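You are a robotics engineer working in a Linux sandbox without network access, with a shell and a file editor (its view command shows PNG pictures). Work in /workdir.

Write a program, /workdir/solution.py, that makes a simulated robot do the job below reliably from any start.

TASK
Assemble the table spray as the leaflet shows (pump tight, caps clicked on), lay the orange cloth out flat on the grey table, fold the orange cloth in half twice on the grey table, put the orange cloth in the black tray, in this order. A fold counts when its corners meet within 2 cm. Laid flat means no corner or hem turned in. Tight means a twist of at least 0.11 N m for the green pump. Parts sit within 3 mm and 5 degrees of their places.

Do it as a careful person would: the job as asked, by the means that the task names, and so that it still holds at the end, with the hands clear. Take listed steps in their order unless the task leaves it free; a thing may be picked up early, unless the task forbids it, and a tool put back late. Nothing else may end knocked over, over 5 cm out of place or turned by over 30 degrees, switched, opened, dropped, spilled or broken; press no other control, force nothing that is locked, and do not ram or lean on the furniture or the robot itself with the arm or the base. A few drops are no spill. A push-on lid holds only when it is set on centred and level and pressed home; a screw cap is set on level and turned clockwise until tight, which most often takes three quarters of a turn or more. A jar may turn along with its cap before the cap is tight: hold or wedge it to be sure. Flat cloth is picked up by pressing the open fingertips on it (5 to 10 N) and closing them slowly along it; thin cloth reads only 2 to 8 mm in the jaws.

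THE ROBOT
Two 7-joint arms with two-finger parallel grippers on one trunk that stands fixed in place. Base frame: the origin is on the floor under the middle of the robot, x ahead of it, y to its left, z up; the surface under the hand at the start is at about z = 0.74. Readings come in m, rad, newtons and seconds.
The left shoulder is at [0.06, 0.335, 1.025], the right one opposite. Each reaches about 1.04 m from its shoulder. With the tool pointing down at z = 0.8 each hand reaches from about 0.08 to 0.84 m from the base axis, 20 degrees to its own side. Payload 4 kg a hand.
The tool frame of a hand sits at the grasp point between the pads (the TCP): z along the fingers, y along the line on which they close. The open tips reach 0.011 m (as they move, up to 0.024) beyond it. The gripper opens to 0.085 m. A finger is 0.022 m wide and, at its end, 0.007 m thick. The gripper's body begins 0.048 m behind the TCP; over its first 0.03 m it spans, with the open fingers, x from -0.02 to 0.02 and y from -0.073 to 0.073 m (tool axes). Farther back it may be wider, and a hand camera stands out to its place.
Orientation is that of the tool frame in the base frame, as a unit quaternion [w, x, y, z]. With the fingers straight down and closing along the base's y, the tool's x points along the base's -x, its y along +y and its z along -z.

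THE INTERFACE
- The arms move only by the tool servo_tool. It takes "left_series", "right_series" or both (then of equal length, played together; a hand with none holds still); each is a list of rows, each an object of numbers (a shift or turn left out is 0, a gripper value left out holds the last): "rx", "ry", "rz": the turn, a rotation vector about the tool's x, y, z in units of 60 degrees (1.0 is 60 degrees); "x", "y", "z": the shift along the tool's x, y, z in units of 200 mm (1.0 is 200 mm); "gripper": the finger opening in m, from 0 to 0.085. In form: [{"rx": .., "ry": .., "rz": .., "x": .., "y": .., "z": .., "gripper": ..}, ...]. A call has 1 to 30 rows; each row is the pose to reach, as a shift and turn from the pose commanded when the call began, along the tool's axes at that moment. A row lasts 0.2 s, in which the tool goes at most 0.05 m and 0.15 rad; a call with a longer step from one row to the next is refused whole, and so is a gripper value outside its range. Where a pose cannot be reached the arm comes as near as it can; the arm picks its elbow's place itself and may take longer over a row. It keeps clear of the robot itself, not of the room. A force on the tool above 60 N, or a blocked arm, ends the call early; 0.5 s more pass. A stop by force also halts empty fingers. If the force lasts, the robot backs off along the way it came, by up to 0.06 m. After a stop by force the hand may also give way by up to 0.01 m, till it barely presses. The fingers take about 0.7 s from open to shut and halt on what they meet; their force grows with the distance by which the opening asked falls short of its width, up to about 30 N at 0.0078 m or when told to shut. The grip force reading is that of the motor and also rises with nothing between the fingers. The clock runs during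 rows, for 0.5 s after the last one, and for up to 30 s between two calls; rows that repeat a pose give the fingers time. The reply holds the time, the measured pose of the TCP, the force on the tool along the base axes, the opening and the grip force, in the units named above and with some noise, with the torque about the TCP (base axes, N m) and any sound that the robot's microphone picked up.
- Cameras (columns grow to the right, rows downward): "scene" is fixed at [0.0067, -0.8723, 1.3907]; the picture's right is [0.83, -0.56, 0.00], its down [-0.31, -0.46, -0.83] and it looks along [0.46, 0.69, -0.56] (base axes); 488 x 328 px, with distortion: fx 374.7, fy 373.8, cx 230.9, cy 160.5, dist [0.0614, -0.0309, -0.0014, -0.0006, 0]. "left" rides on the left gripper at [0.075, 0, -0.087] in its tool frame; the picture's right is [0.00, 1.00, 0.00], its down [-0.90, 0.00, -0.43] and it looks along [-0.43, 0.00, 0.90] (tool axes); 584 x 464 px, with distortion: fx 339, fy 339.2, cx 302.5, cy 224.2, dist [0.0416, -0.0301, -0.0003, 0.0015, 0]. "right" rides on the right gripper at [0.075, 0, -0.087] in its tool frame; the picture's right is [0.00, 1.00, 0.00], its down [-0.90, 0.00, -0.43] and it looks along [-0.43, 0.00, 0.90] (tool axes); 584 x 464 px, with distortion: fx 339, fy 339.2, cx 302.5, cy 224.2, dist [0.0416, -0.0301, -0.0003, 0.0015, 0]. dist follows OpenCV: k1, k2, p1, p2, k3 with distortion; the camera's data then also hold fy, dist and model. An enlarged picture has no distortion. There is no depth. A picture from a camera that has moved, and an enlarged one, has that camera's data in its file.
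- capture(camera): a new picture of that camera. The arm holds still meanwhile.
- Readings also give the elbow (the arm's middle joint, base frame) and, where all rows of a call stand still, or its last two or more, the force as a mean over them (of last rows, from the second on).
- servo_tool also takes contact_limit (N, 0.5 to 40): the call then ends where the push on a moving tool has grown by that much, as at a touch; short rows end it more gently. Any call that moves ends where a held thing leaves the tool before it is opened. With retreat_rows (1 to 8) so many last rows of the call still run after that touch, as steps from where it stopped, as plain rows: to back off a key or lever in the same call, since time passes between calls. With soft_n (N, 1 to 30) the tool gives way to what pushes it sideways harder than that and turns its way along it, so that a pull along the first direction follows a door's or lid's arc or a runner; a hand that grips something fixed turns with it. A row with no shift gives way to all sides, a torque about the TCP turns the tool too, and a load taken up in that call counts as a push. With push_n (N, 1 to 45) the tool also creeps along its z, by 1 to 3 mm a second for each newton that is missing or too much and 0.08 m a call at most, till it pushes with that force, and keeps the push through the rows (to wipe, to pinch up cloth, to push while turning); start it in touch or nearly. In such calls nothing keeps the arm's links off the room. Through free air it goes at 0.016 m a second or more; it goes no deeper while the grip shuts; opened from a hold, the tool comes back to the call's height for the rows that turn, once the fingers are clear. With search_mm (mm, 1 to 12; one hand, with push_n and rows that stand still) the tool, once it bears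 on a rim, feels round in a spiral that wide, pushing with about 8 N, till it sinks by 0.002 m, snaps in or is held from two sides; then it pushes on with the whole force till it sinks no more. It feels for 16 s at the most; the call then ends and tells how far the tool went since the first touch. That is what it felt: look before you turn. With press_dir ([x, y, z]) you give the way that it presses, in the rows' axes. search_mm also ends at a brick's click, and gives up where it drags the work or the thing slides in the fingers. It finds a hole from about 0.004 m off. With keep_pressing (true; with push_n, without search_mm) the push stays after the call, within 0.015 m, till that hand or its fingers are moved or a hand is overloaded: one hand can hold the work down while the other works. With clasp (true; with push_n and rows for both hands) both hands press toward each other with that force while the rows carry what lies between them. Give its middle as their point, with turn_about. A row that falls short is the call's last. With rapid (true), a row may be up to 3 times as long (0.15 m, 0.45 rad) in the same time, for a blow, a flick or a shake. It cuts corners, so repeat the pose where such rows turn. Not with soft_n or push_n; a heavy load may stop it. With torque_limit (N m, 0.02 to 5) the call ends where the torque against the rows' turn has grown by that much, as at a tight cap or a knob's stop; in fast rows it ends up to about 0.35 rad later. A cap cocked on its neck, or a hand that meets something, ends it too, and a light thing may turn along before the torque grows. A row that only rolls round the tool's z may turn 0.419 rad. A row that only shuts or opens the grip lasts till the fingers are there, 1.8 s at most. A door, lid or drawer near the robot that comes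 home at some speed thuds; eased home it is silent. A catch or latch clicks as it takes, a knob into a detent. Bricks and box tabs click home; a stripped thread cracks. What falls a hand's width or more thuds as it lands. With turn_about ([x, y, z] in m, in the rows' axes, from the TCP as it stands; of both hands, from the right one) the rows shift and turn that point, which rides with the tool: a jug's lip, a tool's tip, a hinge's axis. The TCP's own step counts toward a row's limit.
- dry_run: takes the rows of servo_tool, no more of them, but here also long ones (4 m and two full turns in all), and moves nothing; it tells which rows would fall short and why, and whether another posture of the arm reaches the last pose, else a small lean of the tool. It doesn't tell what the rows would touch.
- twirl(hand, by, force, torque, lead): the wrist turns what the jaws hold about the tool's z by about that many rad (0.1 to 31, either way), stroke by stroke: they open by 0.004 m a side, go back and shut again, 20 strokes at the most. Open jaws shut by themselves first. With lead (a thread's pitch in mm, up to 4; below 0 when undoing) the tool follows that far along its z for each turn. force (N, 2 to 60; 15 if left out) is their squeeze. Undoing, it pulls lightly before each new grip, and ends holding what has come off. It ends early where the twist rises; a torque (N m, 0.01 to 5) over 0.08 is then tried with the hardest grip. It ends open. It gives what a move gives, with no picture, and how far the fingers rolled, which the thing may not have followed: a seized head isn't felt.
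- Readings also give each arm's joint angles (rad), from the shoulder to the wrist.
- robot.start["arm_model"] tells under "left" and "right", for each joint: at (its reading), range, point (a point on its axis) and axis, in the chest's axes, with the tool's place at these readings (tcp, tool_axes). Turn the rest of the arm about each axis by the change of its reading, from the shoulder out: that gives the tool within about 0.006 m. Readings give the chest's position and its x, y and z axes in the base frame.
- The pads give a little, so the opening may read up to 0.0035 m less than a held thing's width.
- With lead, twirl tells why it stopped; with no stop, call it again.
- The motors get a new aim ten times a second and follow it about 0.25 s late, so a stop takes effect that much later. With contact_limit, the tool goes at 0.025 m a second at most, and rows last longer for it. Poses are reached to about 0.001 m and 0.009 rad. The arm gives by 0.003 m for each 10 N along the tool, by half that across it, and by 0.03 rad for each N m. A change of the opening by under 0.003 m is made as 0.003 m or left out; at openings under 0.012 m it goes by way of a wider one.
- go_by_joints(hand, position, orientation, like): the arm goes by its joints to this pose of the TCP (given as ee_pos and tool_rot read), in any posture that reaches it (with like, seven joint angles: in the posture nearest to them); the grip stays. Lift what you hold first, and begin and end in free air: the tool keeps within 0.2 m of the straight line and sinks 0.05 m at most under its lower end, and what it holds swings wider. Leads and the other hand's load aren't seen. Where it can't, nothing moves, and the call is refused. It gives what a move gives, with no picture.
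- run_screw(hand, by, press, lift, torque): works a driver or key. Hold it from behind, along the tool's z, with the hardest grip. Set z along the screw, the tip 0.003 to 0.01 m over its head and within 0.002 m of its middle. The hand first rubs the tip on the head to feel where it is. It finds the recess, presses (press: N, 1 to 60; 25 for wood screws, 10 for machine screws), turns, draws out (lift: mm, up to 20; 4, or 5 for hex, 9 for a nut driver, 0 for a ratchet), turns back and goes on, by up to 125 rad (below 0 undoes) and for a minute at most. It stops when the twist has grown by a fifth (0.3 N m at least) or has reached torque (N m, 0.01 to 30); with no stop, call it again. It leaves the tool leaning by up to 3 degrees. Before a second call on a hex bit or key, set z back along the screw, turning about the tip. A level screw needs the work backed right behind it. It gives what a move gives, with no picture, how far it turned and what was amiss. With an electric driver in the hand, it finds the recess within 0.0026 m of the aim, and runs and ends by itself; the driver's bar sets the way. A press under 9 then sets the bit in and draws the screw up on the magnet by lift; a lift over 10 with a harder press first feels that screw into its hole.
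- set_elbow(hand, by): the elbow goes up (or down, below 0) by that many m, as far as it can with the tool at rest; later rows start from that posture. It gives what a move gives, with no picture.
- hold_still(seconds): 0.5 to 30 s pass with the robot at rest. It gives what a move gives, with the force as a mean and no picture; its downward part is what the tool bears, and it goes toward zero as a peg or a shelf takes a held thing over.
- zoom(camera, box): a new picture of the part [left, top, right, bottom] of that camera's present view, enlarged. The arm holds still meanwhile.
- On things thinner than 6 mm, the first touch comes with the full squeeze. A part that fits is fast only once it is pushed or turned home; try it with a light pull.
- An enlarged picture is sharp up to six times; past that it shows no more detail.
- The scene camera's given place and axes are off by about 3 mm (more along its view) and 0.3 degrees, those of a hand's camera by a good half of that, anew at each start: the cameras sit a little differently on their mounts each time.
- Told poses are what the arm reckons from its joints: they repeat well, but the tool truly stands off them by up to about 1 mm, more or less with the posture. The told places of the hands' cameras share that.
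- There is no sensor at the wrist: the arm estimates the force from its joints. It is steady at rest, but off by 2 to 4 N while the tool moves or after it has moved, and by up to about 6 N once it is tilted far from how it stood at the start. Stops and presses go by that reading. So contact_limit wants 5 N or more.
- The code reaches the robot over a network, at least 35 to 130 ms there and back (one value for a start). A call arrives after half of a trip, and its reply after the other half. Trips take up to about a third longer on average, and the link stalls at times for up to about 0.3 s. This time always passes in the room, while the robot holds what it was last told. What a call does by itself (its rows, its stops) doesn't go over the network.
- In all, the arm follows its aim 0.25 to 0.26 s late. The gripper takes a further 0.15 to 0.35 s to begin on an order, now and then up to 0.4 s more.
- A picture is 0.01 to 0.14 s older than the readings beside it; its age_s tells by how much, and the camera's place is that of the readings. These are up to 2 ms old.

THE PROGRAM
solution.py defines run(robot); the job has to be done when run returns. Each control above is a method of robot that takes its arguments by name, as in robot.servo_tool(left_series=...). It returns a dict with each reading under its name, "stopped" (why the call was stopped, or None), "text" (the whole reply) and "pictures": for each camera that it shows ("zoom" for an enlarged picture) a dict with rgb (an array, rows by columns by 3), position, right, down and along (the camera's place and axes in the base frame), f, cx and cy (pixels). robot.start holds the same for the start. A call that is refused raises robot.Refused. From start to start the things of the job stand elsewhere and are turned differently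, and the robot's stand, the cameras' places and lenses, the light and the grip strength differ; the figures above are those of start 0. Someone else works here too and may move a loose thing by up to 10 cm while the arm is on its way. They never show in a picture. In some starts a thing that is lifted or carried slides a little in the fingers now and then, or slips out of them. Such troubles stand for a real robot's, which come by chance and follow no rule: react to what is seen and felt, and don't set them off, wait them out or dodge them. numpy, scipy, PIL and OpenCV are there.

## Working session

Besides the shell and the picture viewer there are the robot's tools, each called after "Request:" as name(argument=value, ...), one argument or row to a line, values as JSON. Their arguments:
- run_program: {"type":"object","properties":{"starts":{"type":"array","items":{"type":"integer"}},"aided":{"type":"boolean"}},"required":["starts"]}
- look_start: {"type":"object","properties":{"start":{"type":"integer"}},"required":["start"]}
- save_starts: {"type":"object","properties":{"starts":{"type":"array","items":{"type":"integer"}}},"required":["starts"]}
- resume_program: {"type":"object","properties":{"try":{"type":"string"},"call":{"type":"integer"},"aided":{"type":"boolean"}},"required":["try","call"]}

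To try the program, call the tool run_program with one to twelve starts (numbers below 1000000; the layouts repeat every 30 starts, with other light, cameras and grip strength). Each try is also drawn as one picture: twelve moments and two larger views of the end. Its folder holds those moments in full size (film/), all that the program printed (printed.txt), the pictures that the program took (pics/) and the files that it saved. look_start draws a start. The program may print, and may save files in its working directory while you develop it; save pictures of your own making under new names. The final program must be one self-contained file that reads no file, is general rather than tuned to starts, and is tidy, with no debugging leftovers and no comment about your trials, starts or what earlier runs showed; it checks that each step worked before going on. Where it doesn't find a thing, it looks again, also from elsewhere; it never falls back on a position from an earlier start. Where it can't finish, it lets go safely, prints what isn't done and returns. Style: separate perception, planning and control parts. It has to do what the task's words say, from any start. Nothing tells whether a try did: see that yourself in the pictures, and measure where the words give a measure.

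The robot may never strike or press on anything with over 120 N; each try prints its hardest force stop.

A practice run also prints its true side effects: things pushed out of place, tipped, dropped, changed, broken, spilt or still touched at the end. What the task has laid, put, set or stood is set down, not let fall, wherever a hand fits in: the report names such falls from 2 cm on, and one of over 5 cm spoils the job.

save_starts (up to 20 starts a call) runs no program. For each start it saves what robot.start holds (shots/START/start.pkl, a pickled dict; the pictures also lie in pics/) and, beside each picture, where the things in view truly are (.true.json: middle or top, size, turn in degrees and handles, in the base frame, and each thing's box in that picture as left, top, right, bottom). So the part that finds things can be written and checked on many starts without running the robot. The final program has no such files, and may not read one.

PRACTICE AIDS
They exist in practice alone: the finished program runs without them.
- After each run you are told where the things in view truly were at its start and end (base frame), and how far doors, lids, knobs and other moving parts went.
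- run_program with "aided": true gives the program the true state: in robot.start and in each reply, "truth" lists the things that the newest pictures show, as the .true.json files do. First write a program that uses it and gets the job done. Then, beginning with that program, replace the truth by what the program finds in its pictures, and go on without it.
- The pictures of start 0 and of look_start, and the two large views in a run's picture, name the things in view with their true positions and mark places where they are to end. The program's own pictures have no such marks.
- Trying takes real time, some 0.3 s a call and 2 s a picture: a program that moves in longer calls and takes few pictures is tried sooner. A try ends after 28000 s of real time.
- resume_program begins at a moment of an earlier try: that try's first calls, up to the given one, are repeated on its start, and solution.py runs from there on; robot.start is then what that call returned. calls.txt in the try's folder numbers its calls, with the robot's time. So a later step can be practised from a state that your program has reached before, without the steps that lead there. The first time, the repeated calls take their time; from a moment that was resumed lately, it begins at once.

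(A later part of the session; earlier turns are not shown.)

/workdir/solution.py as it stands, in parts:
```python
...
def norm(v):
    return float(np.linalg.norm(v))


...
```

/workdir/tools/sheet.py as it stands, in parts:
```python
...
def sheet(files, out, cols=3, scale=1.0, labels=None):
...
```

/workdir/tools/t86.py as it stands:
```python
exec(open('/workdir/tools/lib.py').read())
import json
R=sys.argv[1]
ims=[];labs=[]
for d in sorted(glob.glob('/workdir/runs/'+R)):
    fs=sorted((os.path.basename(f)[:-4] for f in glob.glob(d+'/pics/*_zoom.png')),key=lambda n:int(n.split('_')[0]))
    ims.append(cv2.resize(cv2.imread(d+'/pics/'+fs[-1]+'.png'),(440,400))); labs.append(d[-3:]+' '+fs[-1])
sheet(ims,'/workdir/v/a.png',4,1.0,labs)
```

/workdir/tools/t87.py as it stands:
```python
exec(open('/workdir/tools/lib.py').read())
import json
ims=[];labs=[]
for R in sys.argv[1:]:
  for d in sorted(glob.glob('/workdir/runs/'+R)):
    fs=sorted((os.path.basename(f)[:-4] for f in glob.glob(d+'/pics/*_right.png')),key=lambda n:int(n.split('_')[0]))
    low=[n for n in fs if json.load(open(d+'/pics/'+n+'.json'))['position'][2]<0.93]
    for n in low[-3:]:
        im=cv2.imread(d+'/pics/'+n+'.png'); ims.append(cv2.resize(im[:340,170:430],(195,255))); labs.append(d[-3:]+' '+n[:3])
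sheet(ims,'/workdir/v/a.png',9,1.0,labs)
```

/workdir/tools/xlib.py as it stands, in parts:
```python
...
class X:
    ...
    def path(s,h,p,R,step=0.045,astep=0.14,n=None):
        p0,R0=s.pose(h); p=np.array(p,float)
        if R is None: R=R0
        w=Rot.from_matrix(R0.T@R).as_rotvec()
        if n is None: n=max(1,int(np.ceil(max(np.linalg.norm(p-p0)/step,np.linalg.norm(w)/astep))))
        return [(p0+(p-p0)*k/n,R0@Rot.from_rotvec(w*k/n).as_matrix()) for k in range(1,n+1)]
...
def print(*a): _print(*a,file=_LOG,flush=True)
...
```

Request:
run_program(
  starts=[293,313,323,324,325,327,328,330,332,333,344],
  aided=false,
)

```text
start 293: the program ran to its end; ended at 1772 s after 676 calls; force stops 0; side effects: none; picture: runs/089_start293/film.png
truly, at the start (base frame, m): white mister bottle middle [0.472, 0.23, 0.803], turned 112.0 degrees; yellow neck ring middle [0.297, 0.326, 0.744], turned 121.0 degrees; green pump middle [0.424, 0.36, 0.809], turned -126.0 degrees; spray button middle [0.358, 0.215, 0.748], turned 150.0 degrees; blue cover middle [0.507, 0.165, 0.756], turned 162.0 degrees; orange cloth middle [0.375, 0.019, 0.756], its own corners [[0.466, 0.069, 0.746], [0.45, -0.03, 0.744], [0.444, -0.09, 0.759], [0.218, 0.043, 0.745]], 31% lying open; grey table top [0.53, 0.04, 0.74], turned -90.0 degrees; cloth tray top [0.331, -0.237, 0.744], turned -103.0 degrees; pump stand middle [0.424, 0.36, 0.786], turned -126.0 degrees; leaflet middle [0.668, 0.068, 0.873], turned -85.0 degrees; black tray middle [0.331, -0.237, 0.755], turned -103.0 degrees
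truly, at the end (base frame, m): white mister bottle middle [0.499, 0.428, 0.803], turned 111.0 degrees; yellow neck ring middle [0.499, 0.428, 0.847], turned 63.0 degrees; green pump middle [0.499, 0.428, 0.829], turned -154.0 degrees; blue cover middle [0.499, 0.428, 0.888], turned 161.0 degrees; orange cloth middle [0.33, -0.231, 0.75], its own corners [[0.284, -0.14, 0.745], [0.279, -0.149, 0.753], [0.284, -0.144, 0.752], [0.286, -0.141, 0.748]], 26% lying open; grey table top [0.53, 0.04, 0.74], turned -90.0 degrees; cloth tray top [0.331, -0.237, 0.744], turned -103.0 degrees; pump stand middle [0.424, 0.36, 0.786], turned -126.0 degrees; black tray middle [0.331, -0.237, 0.755], turned -103.0 degrees
The spray is assembled, and the cloth lies in the tray, folded twice.

start 313: the program ran to its end; ended at 953 s after 391 calls; force stops 0; side effects: none; picture: runs/089_start313/film.png
truly, at the start (base frame, m): white mister bottle middle [0.424, 0.259, 0.803], turned -6.0 degrees; yellow neck ring middle [0.473, 0.333, 0.744], turned 42.0 degrees; green pump middle [0.35, 0.341, 0.809], turned -121.0 degrees; spray button middle [0.631, 0.387, 0.748], turned 74.0 degrees; blue cover middle [0.535, 0.168, 0.756], turned -140.0 degrees; orange cloth middle [0.406, 0.005, 0.755], its own corners [[0.512, 0.032, 0.752], [0.445, -0.045, 0.741], [0.461, -0.091, 0.747], [0.26, 0.072, 0.745]], 39% lying open; grey table top [0.53, 0.04, 0.74], turned -90.0 degrees; cloth tray top [0.334, -0.278, 0.744], turned -98.0 degrees; pump stand middle [0.35, 0.341, 0.786], turned -121.0 degrees; leaflet middle [0.708, 0.115, 0.873], turned -86.0 degrees
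truly, at the end (base frame, m): white mister bottle middle [0.449, 0.409, 0.803], turned -6.0 degrees; yellow neck ring middle [0.449, 0.409, 0.847], turned 27.0 degrees; green pump middle [0.449, 0.409, 0.829], turned -135.0 degrees; blue cover middle [0.449, 0.409, 0.888], turned -141.0 degrees; orange cloth middle [0.334, -0.265, 0.75], its own corners [[0.284, -0.176, 0.748], [0.279, -0.184, 0.748], [0.281, -0.183, 0.745], [0.28, -0.18, 0.757]], 26% lying open; grey table top [0.53, 0.04, 0.74], turned -90.0 degrees; cloth tray top [0.335, -0.278, 0.744], turned -98.0 degrees; pump stand middle [0.35, 0.341, 0.786], turned -121.0 degrees; black tray middle [0.335, -0.278, 0.755], turned -98.0 degrees
The spray is assembled, and the cloth lies in the tray, folded twice.

start 323: the program ran to its end; ended at 1489 s after 578 calls; force stops 0; side effects: none; picture: runs/089_start323/film.png
truly, at the start (base frame, m): white mister bottle middle [0.472, 0.23, 0.803], turned 112.0 degrees; yellow neck ring middle [0.296, 0.327, 0.744], turned 121.0 degrees; green pump middle [0.424, 0.36, 0.809], turned -126.0 degrees; spray button middle [0.358, 0.216, 0.748], turned 150.0 degrees; blue cover middle [0.507, 0.166, 0.756], turned 162.0 degrees; orange cloth middle [0.375, 0.019, 0.756], its own corners [[0.466, 0.069, 0.746], [0.45, -0.03, 0.744], [0.444, -0.09, 0.759], [0.218, 0.043, 0.745]], 31% lying open; grey table top [0.53, 0.04, 0.74], turned -90.0 degrees; cloth tray top [0.331, -0.236, 0.744], turned -103.0 degrees; pump stand middle [0.424, 0.36, 0.786], turned -126.0 degrees; black tray middle [0.331, -0.236, 0.755], turned -103.0 degrees; leaflet middle [0.668, 0.068, 0.873], turned -85.0 degrees
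truly, at the end (base frame, m): white mister bottle middle [0.522, 0.404, 0.803], turned 110.0 degrees; yellow neck ring middle [0.522, 0.405, 0.847], turned 44.0 degrees; green pump middle [0.522, 0.404, 0.829], turned -143.0 degrees; blue cover middle [0.522, 0.404, 0.888], turned 162.0 degrees; orange cloth middle [0.328, -0.227, 0.75], its own corners [[0.279, -0.142, 0.757], [0.28, -0.135, 0.75], [0.288, -0.139, 0.749], [0.281, -0.139, 0.745]], 26% lying open; grey table top [0.53, 0.04, 0.74], turned -90.0 degrees; cloth tray top [0.331, -0.236, 0.744], turned -103.0 degrees; pump stand middle [0.424, 0.36, 0.786], turned -126.0 degrees; black tray middle [0.331, -0.236, 0.755], turned -103.0 degrees
The spray is assembled, and the cloth lies in the tray, folded twice.

start 324: the program ran to its end; ended at 1030 s after 419 calls; force stops 0; side effects: none; picture: runs/089_start324/film.png
truly, at the start (base frame, m): white mister bottle middle [0.588, 0.283, 0.803], turned 89.0 degrees; yellow neck ring middle [0.57, 0.19, 0.744], turned 117.0 degrees; green pump middle [0.501, 0.346, 0.809], turned -88.0 degrees; spray button middle [0.405, 0.207, 0.748], turned -127.0 degrees; blue cover middle [0.35, 0.273, 0.756], turned 40.0 degrees; orange cloth middle [0.444, -0.05, 0.756], its own corners [[0.551, -0.027, 0.757], [0.481, -0.101, 0.741], [0.484, -0.179, 0.741], [0.284, -0.01, 0.747]], 40% lying open; grey table top [0.58, -0.01, 0.74], turned -90.0 degrees; cloth tray top [0.478, -0.355, 0.744], turned -112.0 degrees; pump stand middle [0.501, 0.346, 0.786], turned -88.0 degrees
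truly, at the end (base frame, m): white mister bottle middle [0.576, 0.434, 0.803], turned 88.0 degrees; blue cover middle [0.576, 0.434, 0.888], turned 55.0 degrees; orange cloth middle [0.484, -0.343, 0.75], its own corners [[0.448, -0.25, 0.754], [0.452, -0.25, 0.745], [0.45, -0.25, 0.749], [0.456, -0.244, 0.752]], 26% lying open; grey table top [0.58, -0.01, 0.74], turned -90.0 degrees; cloth tray top [0.478, -0.355, 0.744], turned -112.0 degrees; pump stand middle [0.501, 0.346, 0.786], turned -88.0 degrees; black tray middle [0.478, -0.355, 0.755], turned -112.0 degrees
The spray is assembled, and the cloth lies in the tray, folded twice.

start 325: the program ran to its end; ended at 1999 s after 753 calls; force stops 0; side effects: none; picture: runs/089_start325/film.png
truly, at the start (base frame, m): white mister bottle middle [0.474, 0.353, 0.803], turned 29.0 degrees; yellow neck ring middle [0.69, 0.328, 0.744], turned 149.0 degrees; green pump middle [0.717, 0.233, 0.809], turned -118.0 degrees; spray button middle [0.625, 0.137, 0.748], turned -24.0 degrees; blue cover middle [0.604, 0.271, 0.756], turned -128.0 degrees; orange cloth middle [0.607, 0.002, 0.758], its own corners [[0.703, 0.045, 0.753], [0.68, -0.049, 0.743], [0.635, -0.035, 0.763], [0.457, 0.042, 0.751]], 31% lying open; grey table top [0.73, 0.04, 0.74], turned -90.0 degrees; cloth tray top [0.617, -0.324, 0.744], turned -97.0 degrees; black tray middle [0.617, -0.324, 0.755], turned -97.0 degrees; pump stand middle [0.717, 0.233, 0.786], turned -118.0 degrees
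truly, at the end (base frame, m): white mister bottle middle [0.474, 0.353, 0.803], turned 29.0 degrees; orange cloth middle [0.61, -0.315, 0.751], its own corners [[0.556, -0.233, 0.756], [0.55, -0.238, 0.758], [0.555, -0.227, 0.748], [0.548, -0.237, 0.749]], 26% lying open; grey table top [0.73, 0.04, 0.74], turned -90.0 degrees; cloth tray top [0.618, -0.324, 0.744], turned -97.0 degrees; black tray middle [0.618, -0.324, 0.755], turned -97.0 degrees
The spray is assembled, and the cloth lies in the tray, folded twice.

start 327: the program ran to its end; ended at 1806 s after 682 calls; force stops 0; side effects: none; picture: runs/089_start327/film.png
truly, at the start (base frame, m): white mister bottle middle [0.39, 0.115, 0.803], turned 171.0 degrees; yellow neck ring middle [0.312, 0.258, 0.744], turned -153.0 degrees; green pump middle [0.384, 0.205, 0.809], turned -100.0 degrees; spray button middle [0.352, 0.057, 0.748], turned -67.0 degrees; blue cover middle [0.458, 0.084, 0.756], turned 93.0 degrees; orange cloth middle [0.376, -0.148, 0.756], its own corners [[0.462, -0.1, 0.745], [0.424, -0.191, 0.744], [0.442, -0.251, 0.741], [0.213, -0.144, 0.743]], 33% lying open; grey table top [0.53, -0.11, 0.74], turned -90.0 degrees; cloth tray top [0.387, -0.397, 0.744], turned -94.0 degrees; pump stand middle [0.384, 0.205, 0.786], turned -100.0 degrees; black tray middle [0.387, -0.397, 0.755], turned -94.0 degrees; leaflet middle [0.727, 0.088, 0.873], turned -98.0 degrees
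truly, at the end (base frame, m): white mister bottle middle [0.467, 0.304, 0.803], turned 170.0 degrees; yellow neck ring middle [0.467, 0.304, 0.847], turned 175.0 degrees; green pump middle [0.467, 0.304, 0.829], turned -115.0 degrees; blue cover middle [0.467, 0.304, 0.888], turned 137.0 degrees; orange cloth middle [0.383, -0.387, 0.75], its own corners [[0.322, -0.309, 0.745], [0.322, -0.308, 0.754], [0.324, -0.304, 0.75], [0.317, -0.311, 0.747]], 26% lying open; grey table top [0.53, -0.11, 0.74], turned -90.0 degrees; cloth tray top [0.387, -0.397, 0.744], turned -94.0 degrees; black tray middle [0.387, -0.397, 0.755], turned -94.0 degrees; pump stand middle [0.384, 0.205, 0.786], turned -100.0 degrees
The left arm keeps its posture: it found no way there; nothing moved
The spray is assembled, and the cloth lies in the tray, folded twice.

start 328: the program ran to its end; ended at 2798 s after 1028 calls; force stops 0; side effects: none; picture: runs/089_start328/film.png
truly, at the start (base frame, m): white mister bottle middle [0.43, 0.339, 0.803], turned -80.0 degrees; yellow neck ring middle [0.603, 0.097, 0.744], turned -40.0 degrees; green pump middle [0.608, 0.206, 0.809], turned -119.0 degrees; spray button middle [0.697, 0.067, 0.748], turned 25.0 degrees; blue cover middle [0.447, 0.223, 0.756], turned -11.0 degrees; orange cloth middle [0.612, -0.09, 0.756], its own corners [[0.703, -0.065, 0.759], [0.678, -0.145, 0.742], [0.653, -0.201, 0.774], [0.449, -0.071, 0.751]], 36% lying open; grey table top [0.73, -0.06, 0.74], turned -90.0 degrees; cloth tray top [0.684, -0.362, 0.744], turned -69.0 degrees; pump stand middle [0.608, 0.206, 0.786], turned -119.0 degrees
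truly, at the end (base frame, m): white mister bottle middle [0.431, 0.338, 0.803], turned -78.0 degrees; yellow neck ring middle [0.431, 0.338, 0.847], turned 21.0 degrees; green pump middle [0.431, 0.338, 0.829], turned -117.0 degrees; blue cover middle [0.431, 0.338, 0.888], turned 34.0 degrees; orange cloth middle [0.668, -0.353, 0.751], its own corners [[0.578, -0.299, 0.746], [0.589, -0.304, 0.748], [0.579, -0.315, 0.748], [0.577, -0.309, 0.748]], 26% lying open; grey table top [0.73, -0.06, 0.74], turned -90.0 degrees; cloth tray top [0.684, -0.362, 0.744], turned -69.0 degrees; black tray middle [0.684, -0.362, 0.755], turned -69.0 degrees
The spray is assembled, and the cloth lies in the tray, folded twice.

start 330: the program ran to its end; ended at 782 s after 317 calls; force stops 0; side effects: none; picture: runs/089_start330/film.png
truly, at the start (base frame, m): white mister bottle middle [0.606, 0.162, 0.803], turned 129.0 degrees; yellow neck ring middle [0.31, 0.251, 0.744], turned -175.0 degrees; green pump middle [0.382, 0.122, 0.809], turned -86.0 degrees; spray button middle [0.574, 0.002, 0.748], turned -99.0 degrees; blue cover middle [0.37, 0.218, 0.756], turned -163.0 degrees; orange cloth middle [0.363, -0.079, 0.756], its own corners [[0.446, -0.025, 0.745], [0.416, -0.119, 0.743], [0.431, -0.186, 0.744], [0.214, -0.052, 0.76]], 33% lying open; grey table top [0.53, -0.11, 0.74], turned -90.0 degrees; cloth tray top [0.375, -0.45, 0.744], turned -102.0 degrees; pump stand middle [0.382, 0.122, 0.786], turned -86.0 degrees; leaflet middle [0.764, -0.021, 0.873], turned -92.0 degrees; black tray middle [0.375, -0.45, 0.755], turned -102.0 degrees
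truly, at the end (base frame, m): white mister bottle middle [0.606, 0.162, 0.803], turned 129.0 degrees; green pump middle [0.606, 0.162, 0.829], turned -85.0 degrees; blue cover middle [0.606, 0.162, 0.888], turned -118.0 degrees; orange cloth middle [0.373, -0.459, 0.75], its own corners [[0.315, -0.38, 0.758], [0.316, -0.375, 0.755], [0.326, -0.373, 0.749], [0.318, -0.373, 0.745]], 26% lying open; grey table top [0.53, -0.11, 0.74], turned -90.0 degrees; cloth tray top [0.375, -0.45, 0.744], turned -102.0 degrees; black tray middle [0.375, -0.45, 0.755], turned -102.0 degrees
The spray is assembled, and the cloth lies in the tray, folded twice.

start 332: the program ran to its end; ended at 1188 s after 488 calls; force stops 0; side effects: none; picture: runs/089_start332/film.png
truly, at the start (base frame, m): white mister bottle middle [0.548, 0.137, 0.803], turned 159.0 degrees; yellow neck ring middle [0.536, 0.333, 0.744], turned -175.0 degrees; green pump middle [0.47, 0.229, 0.809], turned -73.0 degrees; spray button middle [0.363, 0.277, 0.748], turned 31.0 degrees; blue cover middle [0.33, 0.325, 0.756], turned -176.0 degrees; orange cloth middle [0.437, -0.051, 0.756], its own corners [[0.527, -0.01, 0.745], [0.484, -0.1, 0.743], [0.485, -0.17, 0.741], [0.278, -0.02, 0.741]], 32% lying open; grey table top [0.58, -0.01, 0.74], turned -90.0 degrees; cloth tray top [0.466, -0.356, 0.744], turned -109.0 degrees; pump stand middle [0.47, 0.229, 0.786], turned -73.0 degrees; black tray middle [0.466, -0.356, 0.755], turned -109.0 degrees; leaflet middle [0.772, 0.13, 0.873], turned -99.0 degrees
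truly, at the end (base frame, m): white mister bottle middle [0.548, 0.328, 0.803], turned 158.0 degrees; yellow neck ring middle [0.548, 0.328, 0.847], turned 141.0 degrees; green pump middle [0.548, 0.328, 0.829], turned -71.0 degrees; blue cover middle [0.548, 0.328, 0.888], turned 169.0 degrees; orange cloth middle [0.466, -0.346, 0.751], its own corners [[0.428, -0.252, 0.755], [0.419, -0.258, 0.757], [0.43, -0.254, 0.746], [0.417, -0.26, 0.745]], 26% lying open; grey table top [0.58, -0.01, 0.74], turned -90.0 degrees; cloth tray top [0.466, -0.356, 0.744], turned -109.0 degrees; black tray middle [0.466, -0.356, 0.755], turned -109.0 degrees; pump stand middle [0.47, 0.229, 0.786], turned -73.0 degrees
The spray is assembled, and the cloth lies in the tray, folded twice.

start 333: the program ran to its end; ended at 1198 s after 492 calls; force stops 0; side effects: none; picture: runs/089_start333/film.png
truly, at the start (base frame, m): white mister bottle middle [0.367, 0.284, 0.803], turned -67.0 degrees; yellow neck ring middle [0.313, 0.147, 0.744], turned 90.0 degrees; green pump middle [0.508, 0.28, 0.809], turned -93.0 degrees; spray button middle [0.467, 0.029, 0.748], turned 136.0 degrees; blue cover middle [0.441, 0.196, 0.756], turned -66.0 degrees; orange cloth middle [0.429, -0.045, 0.755], its own corners [[0.487, 0.044, 0.745], [0.511, -0.065, 0.741], [0.527, -0.143, 0.744], [0.269, -0.046, 0.746]], 39% lying open; grey table top [0.53, -0.06, 0.74], turned -90.0 degrees; cloth tray top [0.359, -0.364, 0.744], turned -127.0 degrees; pump stand middle [0.508, 0.28, 0.786], turned -93.0 degrees; black tray middle [0.359, -0.364, 0.755], turned -127.0 degrees; leaflet middle [0.744, -0.027, 0.873], turned -92.0 degrees
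truly, at the end (base frame, m): white mister bottle middle [0.292, 0.335, 0.803], turned -61.0 degrees; yellow neck ring middle [0.292, 0.335, 0.847], turned 78.0 degrees; green pump middle [0.292, 0.335, 0.829], turned -102.0 degrees; blue cover middle [0.292, 0.335, 0.888], turned -97.0 degrees; orange cloth middle [0.363, -0.357, 0.751], its own corners [[0.361, -0.254, 0.746], [0.357, -0.257, 0.753], [0.361, -0.255, 0.75], [0.348, -0.264, 0.747]], 25% lying open; grey table top [0.53, -0.06, 0.74], turned -90.0 degrees; cloth tray top [0.359, -0.364, 0.744], turned -127.0 degrees; black tray middle [0.359, -0.364, 0.755], turned -127.0 degrees; pump stand middle [0.508, 0.28, 0.786], turned -93.0 degrees
The spray is assembled, and the cloth lies in the tray, folded twice.

start 344: the program ran to its end; ended at 683 s after 297 calls; force stops 0; side effects: none; picture: runs/089_start344/film.png
truly, at the start (base frame, m): white mister bottle middle [0.559, 0.239, 0.803], turned -135.0 degrees; yellow neck ring middle [0.537, 0.167, 0.744], turned 40.0 degrees; green pump middle [0.678, 0.253, 0.809], turned -119.0 degrees; spray button middle [0.395, 0.238, 0.748], turned -135.0 degrees; blue cover middle [0.535, 0.415, 0.756], turned 168.0 degrees; orange cloth middle [0.557, -0.037, 0.76], its own corners [[0.64, 0.013, 0.75], [0.617, -0.085, 0.741], [0.633, -0.063, 0.742], [0.411, -0.007, 0.754]], 24% lying open; grey table top [0.63, -0.01, 0.74], turned -90.0 degrees; cloth tray top [0.467, -0.305, 0.744], turned -92.0 degrees; pump stand middle [0.678, 0.253, 0.786], turned -119.0 degrees; black tray middle [0.467, -0.305, 0.755], turned -92.0 degrees; leaflet middle [0.773, -0.043, 0.873], turned -72.0 degrees
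truly, at the end (base frame, m): white mister bottle middle [0.55, 0.527, 0.803], turned -135.0 degrees; green pump middle [0.55, 0.527, 0.829], turned -134.0 degrees; blue cover middle [0.55, 0.527, 0.888], turned 138.0 degrees; orange cloth middle [0.464, -0.299, 0.75], its own corners [[0.398, -0.223, 0.747], [0.396, -0.222, 0.749], [0.4, -0.221, 0.753], [0.399, -0.232, 0.754]], 26% lying open; cloth tray top [0.467, -0.305, 0.744], turned -92.0 degrees; black tray middle [0.467, -0.305, 0.755], turned -92.0 degrees
The spray is assembled, and the cloth lies in the tray, folded twice.
```

```bash
cd /workdir && cat > /tmp/m.py <<'EOF'
import numpy as np
C={293:[[0.284,-0.14,0.745],[0.279,-0.149,0.753],[0.284,-0.144,0.752],[0.286,-0.141,0.748]],
313:[[0.284,-0.176,0.748],[0.279,-0.184,0.748],[0.281,-0.183,0.745],[0.28,-0.18,0.757]],
323:[[0.279,-0.142,0.757],[0.28,-0.135,0.75],[0.288,-0.139,0.749],[0.281,-0.139,0.745]],
324:[[0.448,-0.25,0.754],[0.452,-0.25,0.745],[0.45,-0.25,0.749],[0.456,-0.244,0.752]],
325:[[0.556,-0.233,0.756],[0.55,-0.238,0.758],[0.555,-0.227,0.748],[0.548,-0.237,0.749]],
327:[[0.322,-0.309,0.745],[0.322,-0.308,0.754],[0.324,-0.304,0.75],[0.317,-0.311,0.747]],
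328:[[0.578,-0.299,0.746],[0.589,-0.304,0.748],[0.579,-0.315,0.748],[0.577,-0.309,0.748]],
330:[[0.315,-0.38,0.758],[0.316,-0.375,0.755],[0.326,-0.373,0.749],[0.318,-0.373,0.745]],
332:[[0.428,-0.252,0.755],[0.419,-0.258,0.757],[0.43,-0.254,0.746],[0.417,-0.26,0.745]],
333:[[0.361,-0.254,0.746],[0.357,-0.257,0.753],[0.361,-0.255,0.75],[0.348,-0.264,0.747]],
344:[[0.398,-0.223,0.747],[0.396,-0.222,0.749],[0.4,-0.221,0.753],[0.399,-0.232,0.754]]}
for k,c in C.items():
    c=np.array(c); d=c[:,None]-c[None]
    print(k,'level %.1f'%(np.linalg.norm(d[...,:2],axis=2).max()*1000),'3d %.1f'%(np.linalg.norm(d,axis=2).max()*1000))
EOF
python /tmp/m.py; cmp solution.py tools/final_C.txt && cmp solution.py runs/089_start344/solution.py && echo "solution.py is the file that ran"; python tools/t86.py '089_*'; cp v/a.png v/b.png; python tools/t87.py '089_*'; cp v/a.png v/c.png; timeout 200 python tools/t81.py '089_*'
```

```text
293 level 10.6 3d 13.0
313 level 9.4 3d 12.4
323 level 9.5 3d 12.5
324 level 10.0 3d 10.2
325 level 12.2 3d 15.7
327 level 9.9 3d 10.3
328 level 16.0 3d 16.2
330 level 13.0 3d 15.8
332 level 14.3 3d 16.9
333 level 16.4 3d 16.4
344 level 11.0 3d 11.6
solution.py is the file that ran
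089_start293 30 31 31 30 30 31 43 43 44 44 44 58 76 322:FLAT 336:HALF(146 148 s22 r0) 351:Q(14) 378:Q(17) 397:Q(18) 416:Q(18) 444:Q(19) 45 54 79 507:FLAT 522:HALF(140 143 s0 r48) 536:Q(9) 37 88 583:FLAT 597:HALF(145 146 s0 r15) 612:Q(11) 638:Q(14) 651:Q(12) 669:Q(17) 694:Q(17) 710:Q(19) 726:Q(14) 735:Q(12)

089_start313 38 38 38 38 39 38 38 39 39 70 69 292:FLAT 308:HALF(149 150 s0 r126) 323:Q(13) 350:Q(5) 363:Q(5) 382:Q(13) 407:Q(17) 426:Q(8) 436:Q(8)

089_start323 30 31 30 31 31 30 43 42 38 39 91 288:FLAT 304:HALF(146 147 s0 r0) 319:Q(9) 24 40 40 28 28 35 35 62 60 60 85 91 90 84 522:FLAT 536:HALF(146 147 s0 r5) 551:Q(7) 563:Q(7) 584:Q(17) 609:Q(17) 624:Q(13) 633:Q(12)

089_start324 40 40 40 40 40 40 76 240:FLAT 254:HALF(135 142 s0 r27) 270:Q(38) 29 36 48 80 356:FLAT 370:HALF(141 144 s0 r2) 385:Q(7) 398:Q(8) 417:Q(14) 441:Q(17) 456:Q(15) 466:Q(13)

089_start325 30 29 29 29 29 30 48 63 41 34 33 41 31 50 57 348:FLAT 363:half!(145 145 s289 r0) 41 61 62 96 430:FLAT 444:HALF(138 141 s0 r43) 458:Q(14) 485:Q(7) 498:Q(6) 516:Q(36) 538:Q(34) 558:Q(30) 577:Q(22) 601:Q(17) 26 41 59 40 41 84 695:FLAT 709:HALF(144 146 s0 r27) 722:Q(34) 749:Q(11) 761:Q(9) 779:Q(18) 803:Q(10) 812:Q(9)

089_start327 32 32 32 32 32 32 38 39 32 32 45 83 65 78 98 415:half!(147 154 s341 r0) 34 37 37 25 25 24 23 31 42 49 76 99 98 100 623:FLAT 638:HALF(148 149 s0 r52) 649:Q(13) 675:Q(6) 687:Q(6) 706:Q(11) 729:Q(7) 738:Q(8)

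089_start328 36 36 36 36 36 35 90 79 59 84 37 68 36 62 69 30 43 69 416:FLAT 431:HALF(145 148 s0 r58) 443:Q(23) 38 41 41 46 46 52 89 77 81 58 57 30 29 29 32 32 51 51 48 52 84 738:FLAT 753:HALF(145 145 s0 r47) 765:Q(18) 788:Q(7) 800:Q(7) 818:Q(28) 842:Q(24) 857:Q(30) 873:Q(16) 888:Q(19) 29 49 65 67 968:FLAT 982:HALF(146 147 s50 r12) 994:Q(6) 1017:Q(9) 1029:Q(12) 1047:Q(22) 1071:Q(24) 1086:Q(12) 1095:Q(12)

089_start330 32 33 33 33 33 32 75 227:FLAT 242:HALF(136 147 s0 r2) 254:Q(13) 273:Q(18) 290:Q(15) 310:Q(13) 330:Q(3) 348:Q(9) 357:Q(8)

089_start332 31 31 31 32 32 32 45 44 64 62 316:FLAT 331:HALF(142 146 s0 r23) 344:Q(28) 27 36 55 89 421:FLAT 436:HALF(144 150 s0 r87) 448:Q(19) 475:Q(12) 488:Q(11) 507:Q(22) 531:Q(14) 540:Q(14)

089_start333 39 27 26 25 287:Q(none) 26 26 26 43 79 350:FLAT 364:HALF(137 140 s0 r2) 378:Q(28) 45 74 424:FLAT 438:HALF(145 147 s0 r0) 452:Q(16) 479:Q(9) 491:Q(9) 510:Q(10) 534:Q(5) 543:Q(5)

089_start344 23 23 23 23 23 23 56 67 51 51 269:FLAT 286:HALF(147 148 s0 r31) 298:Q(4) 307:Q(4) 327:Q(12) 337:Q(12)
```

View /workdir/v/b.png

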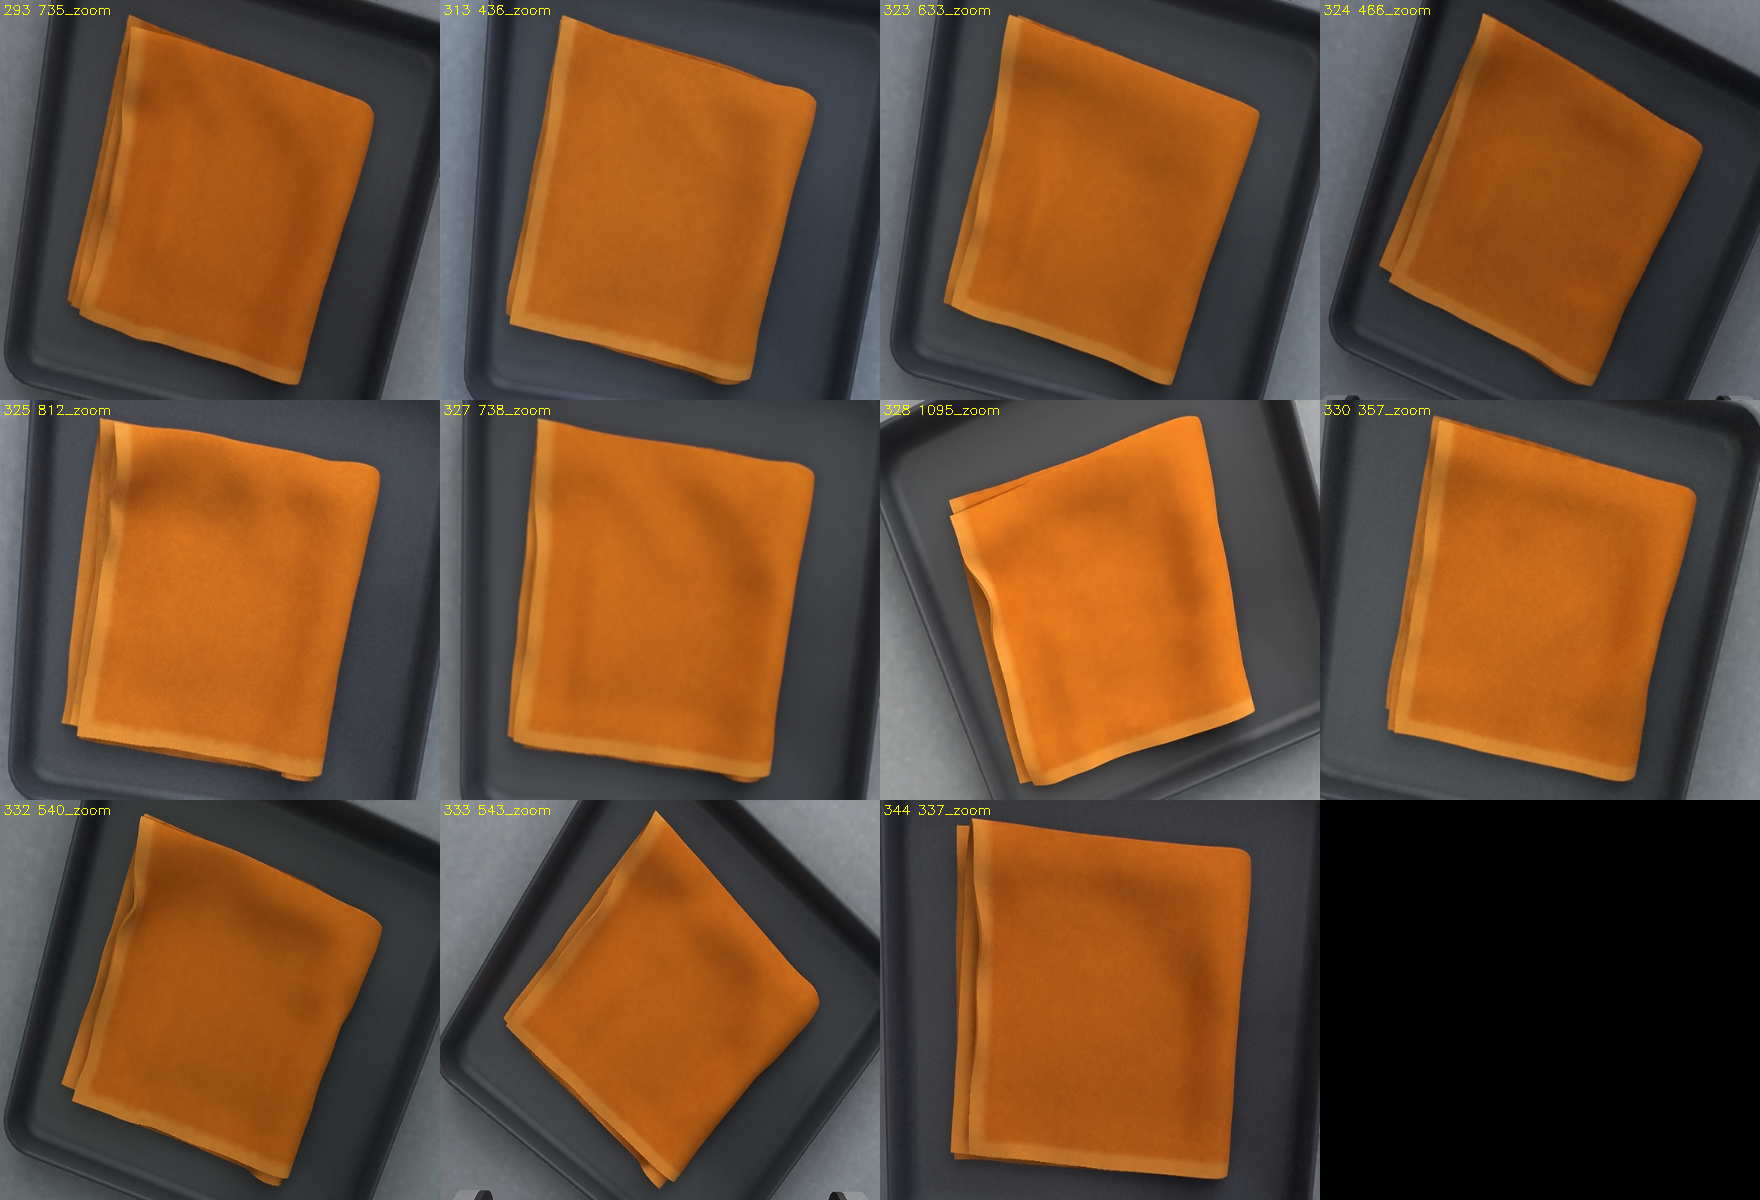

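View /workdir/v/c.png

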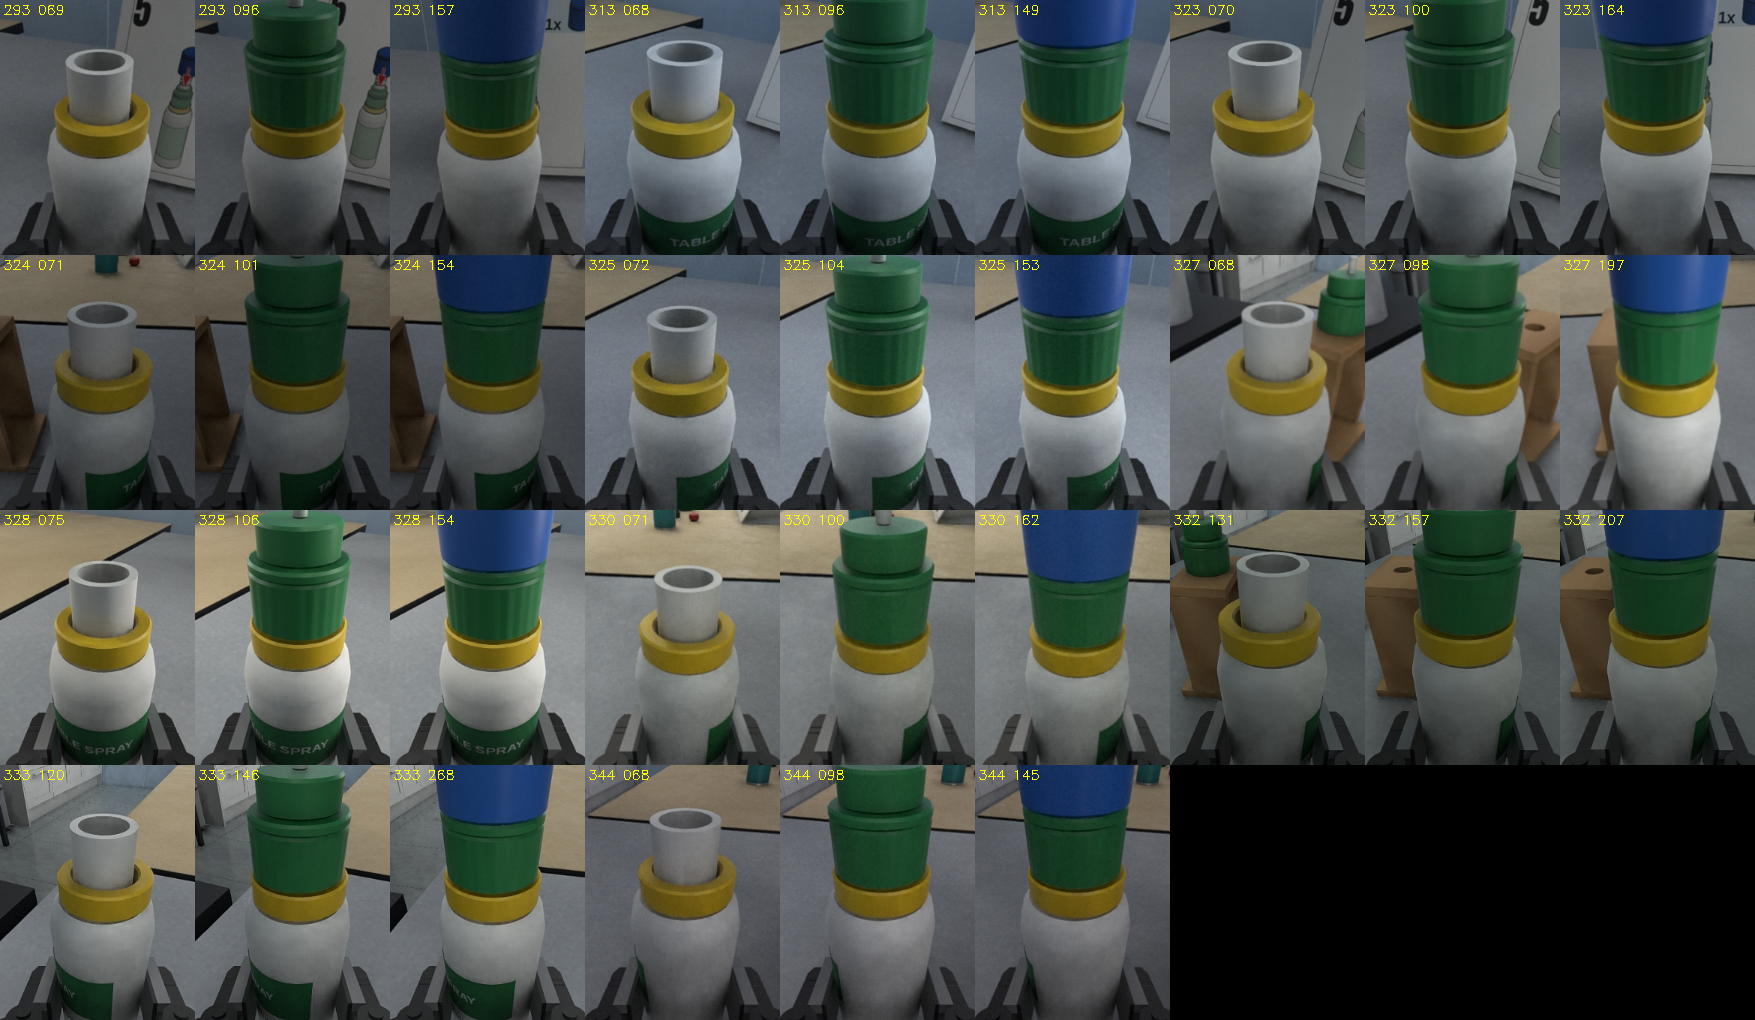

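```bash
cd /workdir && python - <<'EOF'
import glob,os,sys
sys.path.insert(0,'tools'); from sheet import sheet
def L(r,a,b): return [f for f in sorted(glob.glob(f'runs/089_start{r}/pics/???_left.png')) if a<=int(os.path.basename(f)[:3])<=b]
A=L(332,33,128)+L(327,100,192); B=L(333,33,118)+L(333,148,262)
lab=lambda F:[f[14:17]+' '+os.path.basename(f)[:3] for f in F]
sheet(A,'v/a.png',7,0.47,lab(A)); sheet(B,'v/b.png',7,0.47,lab(B)); print(len(A),len(B))
EOF
```

```text
26 37
```

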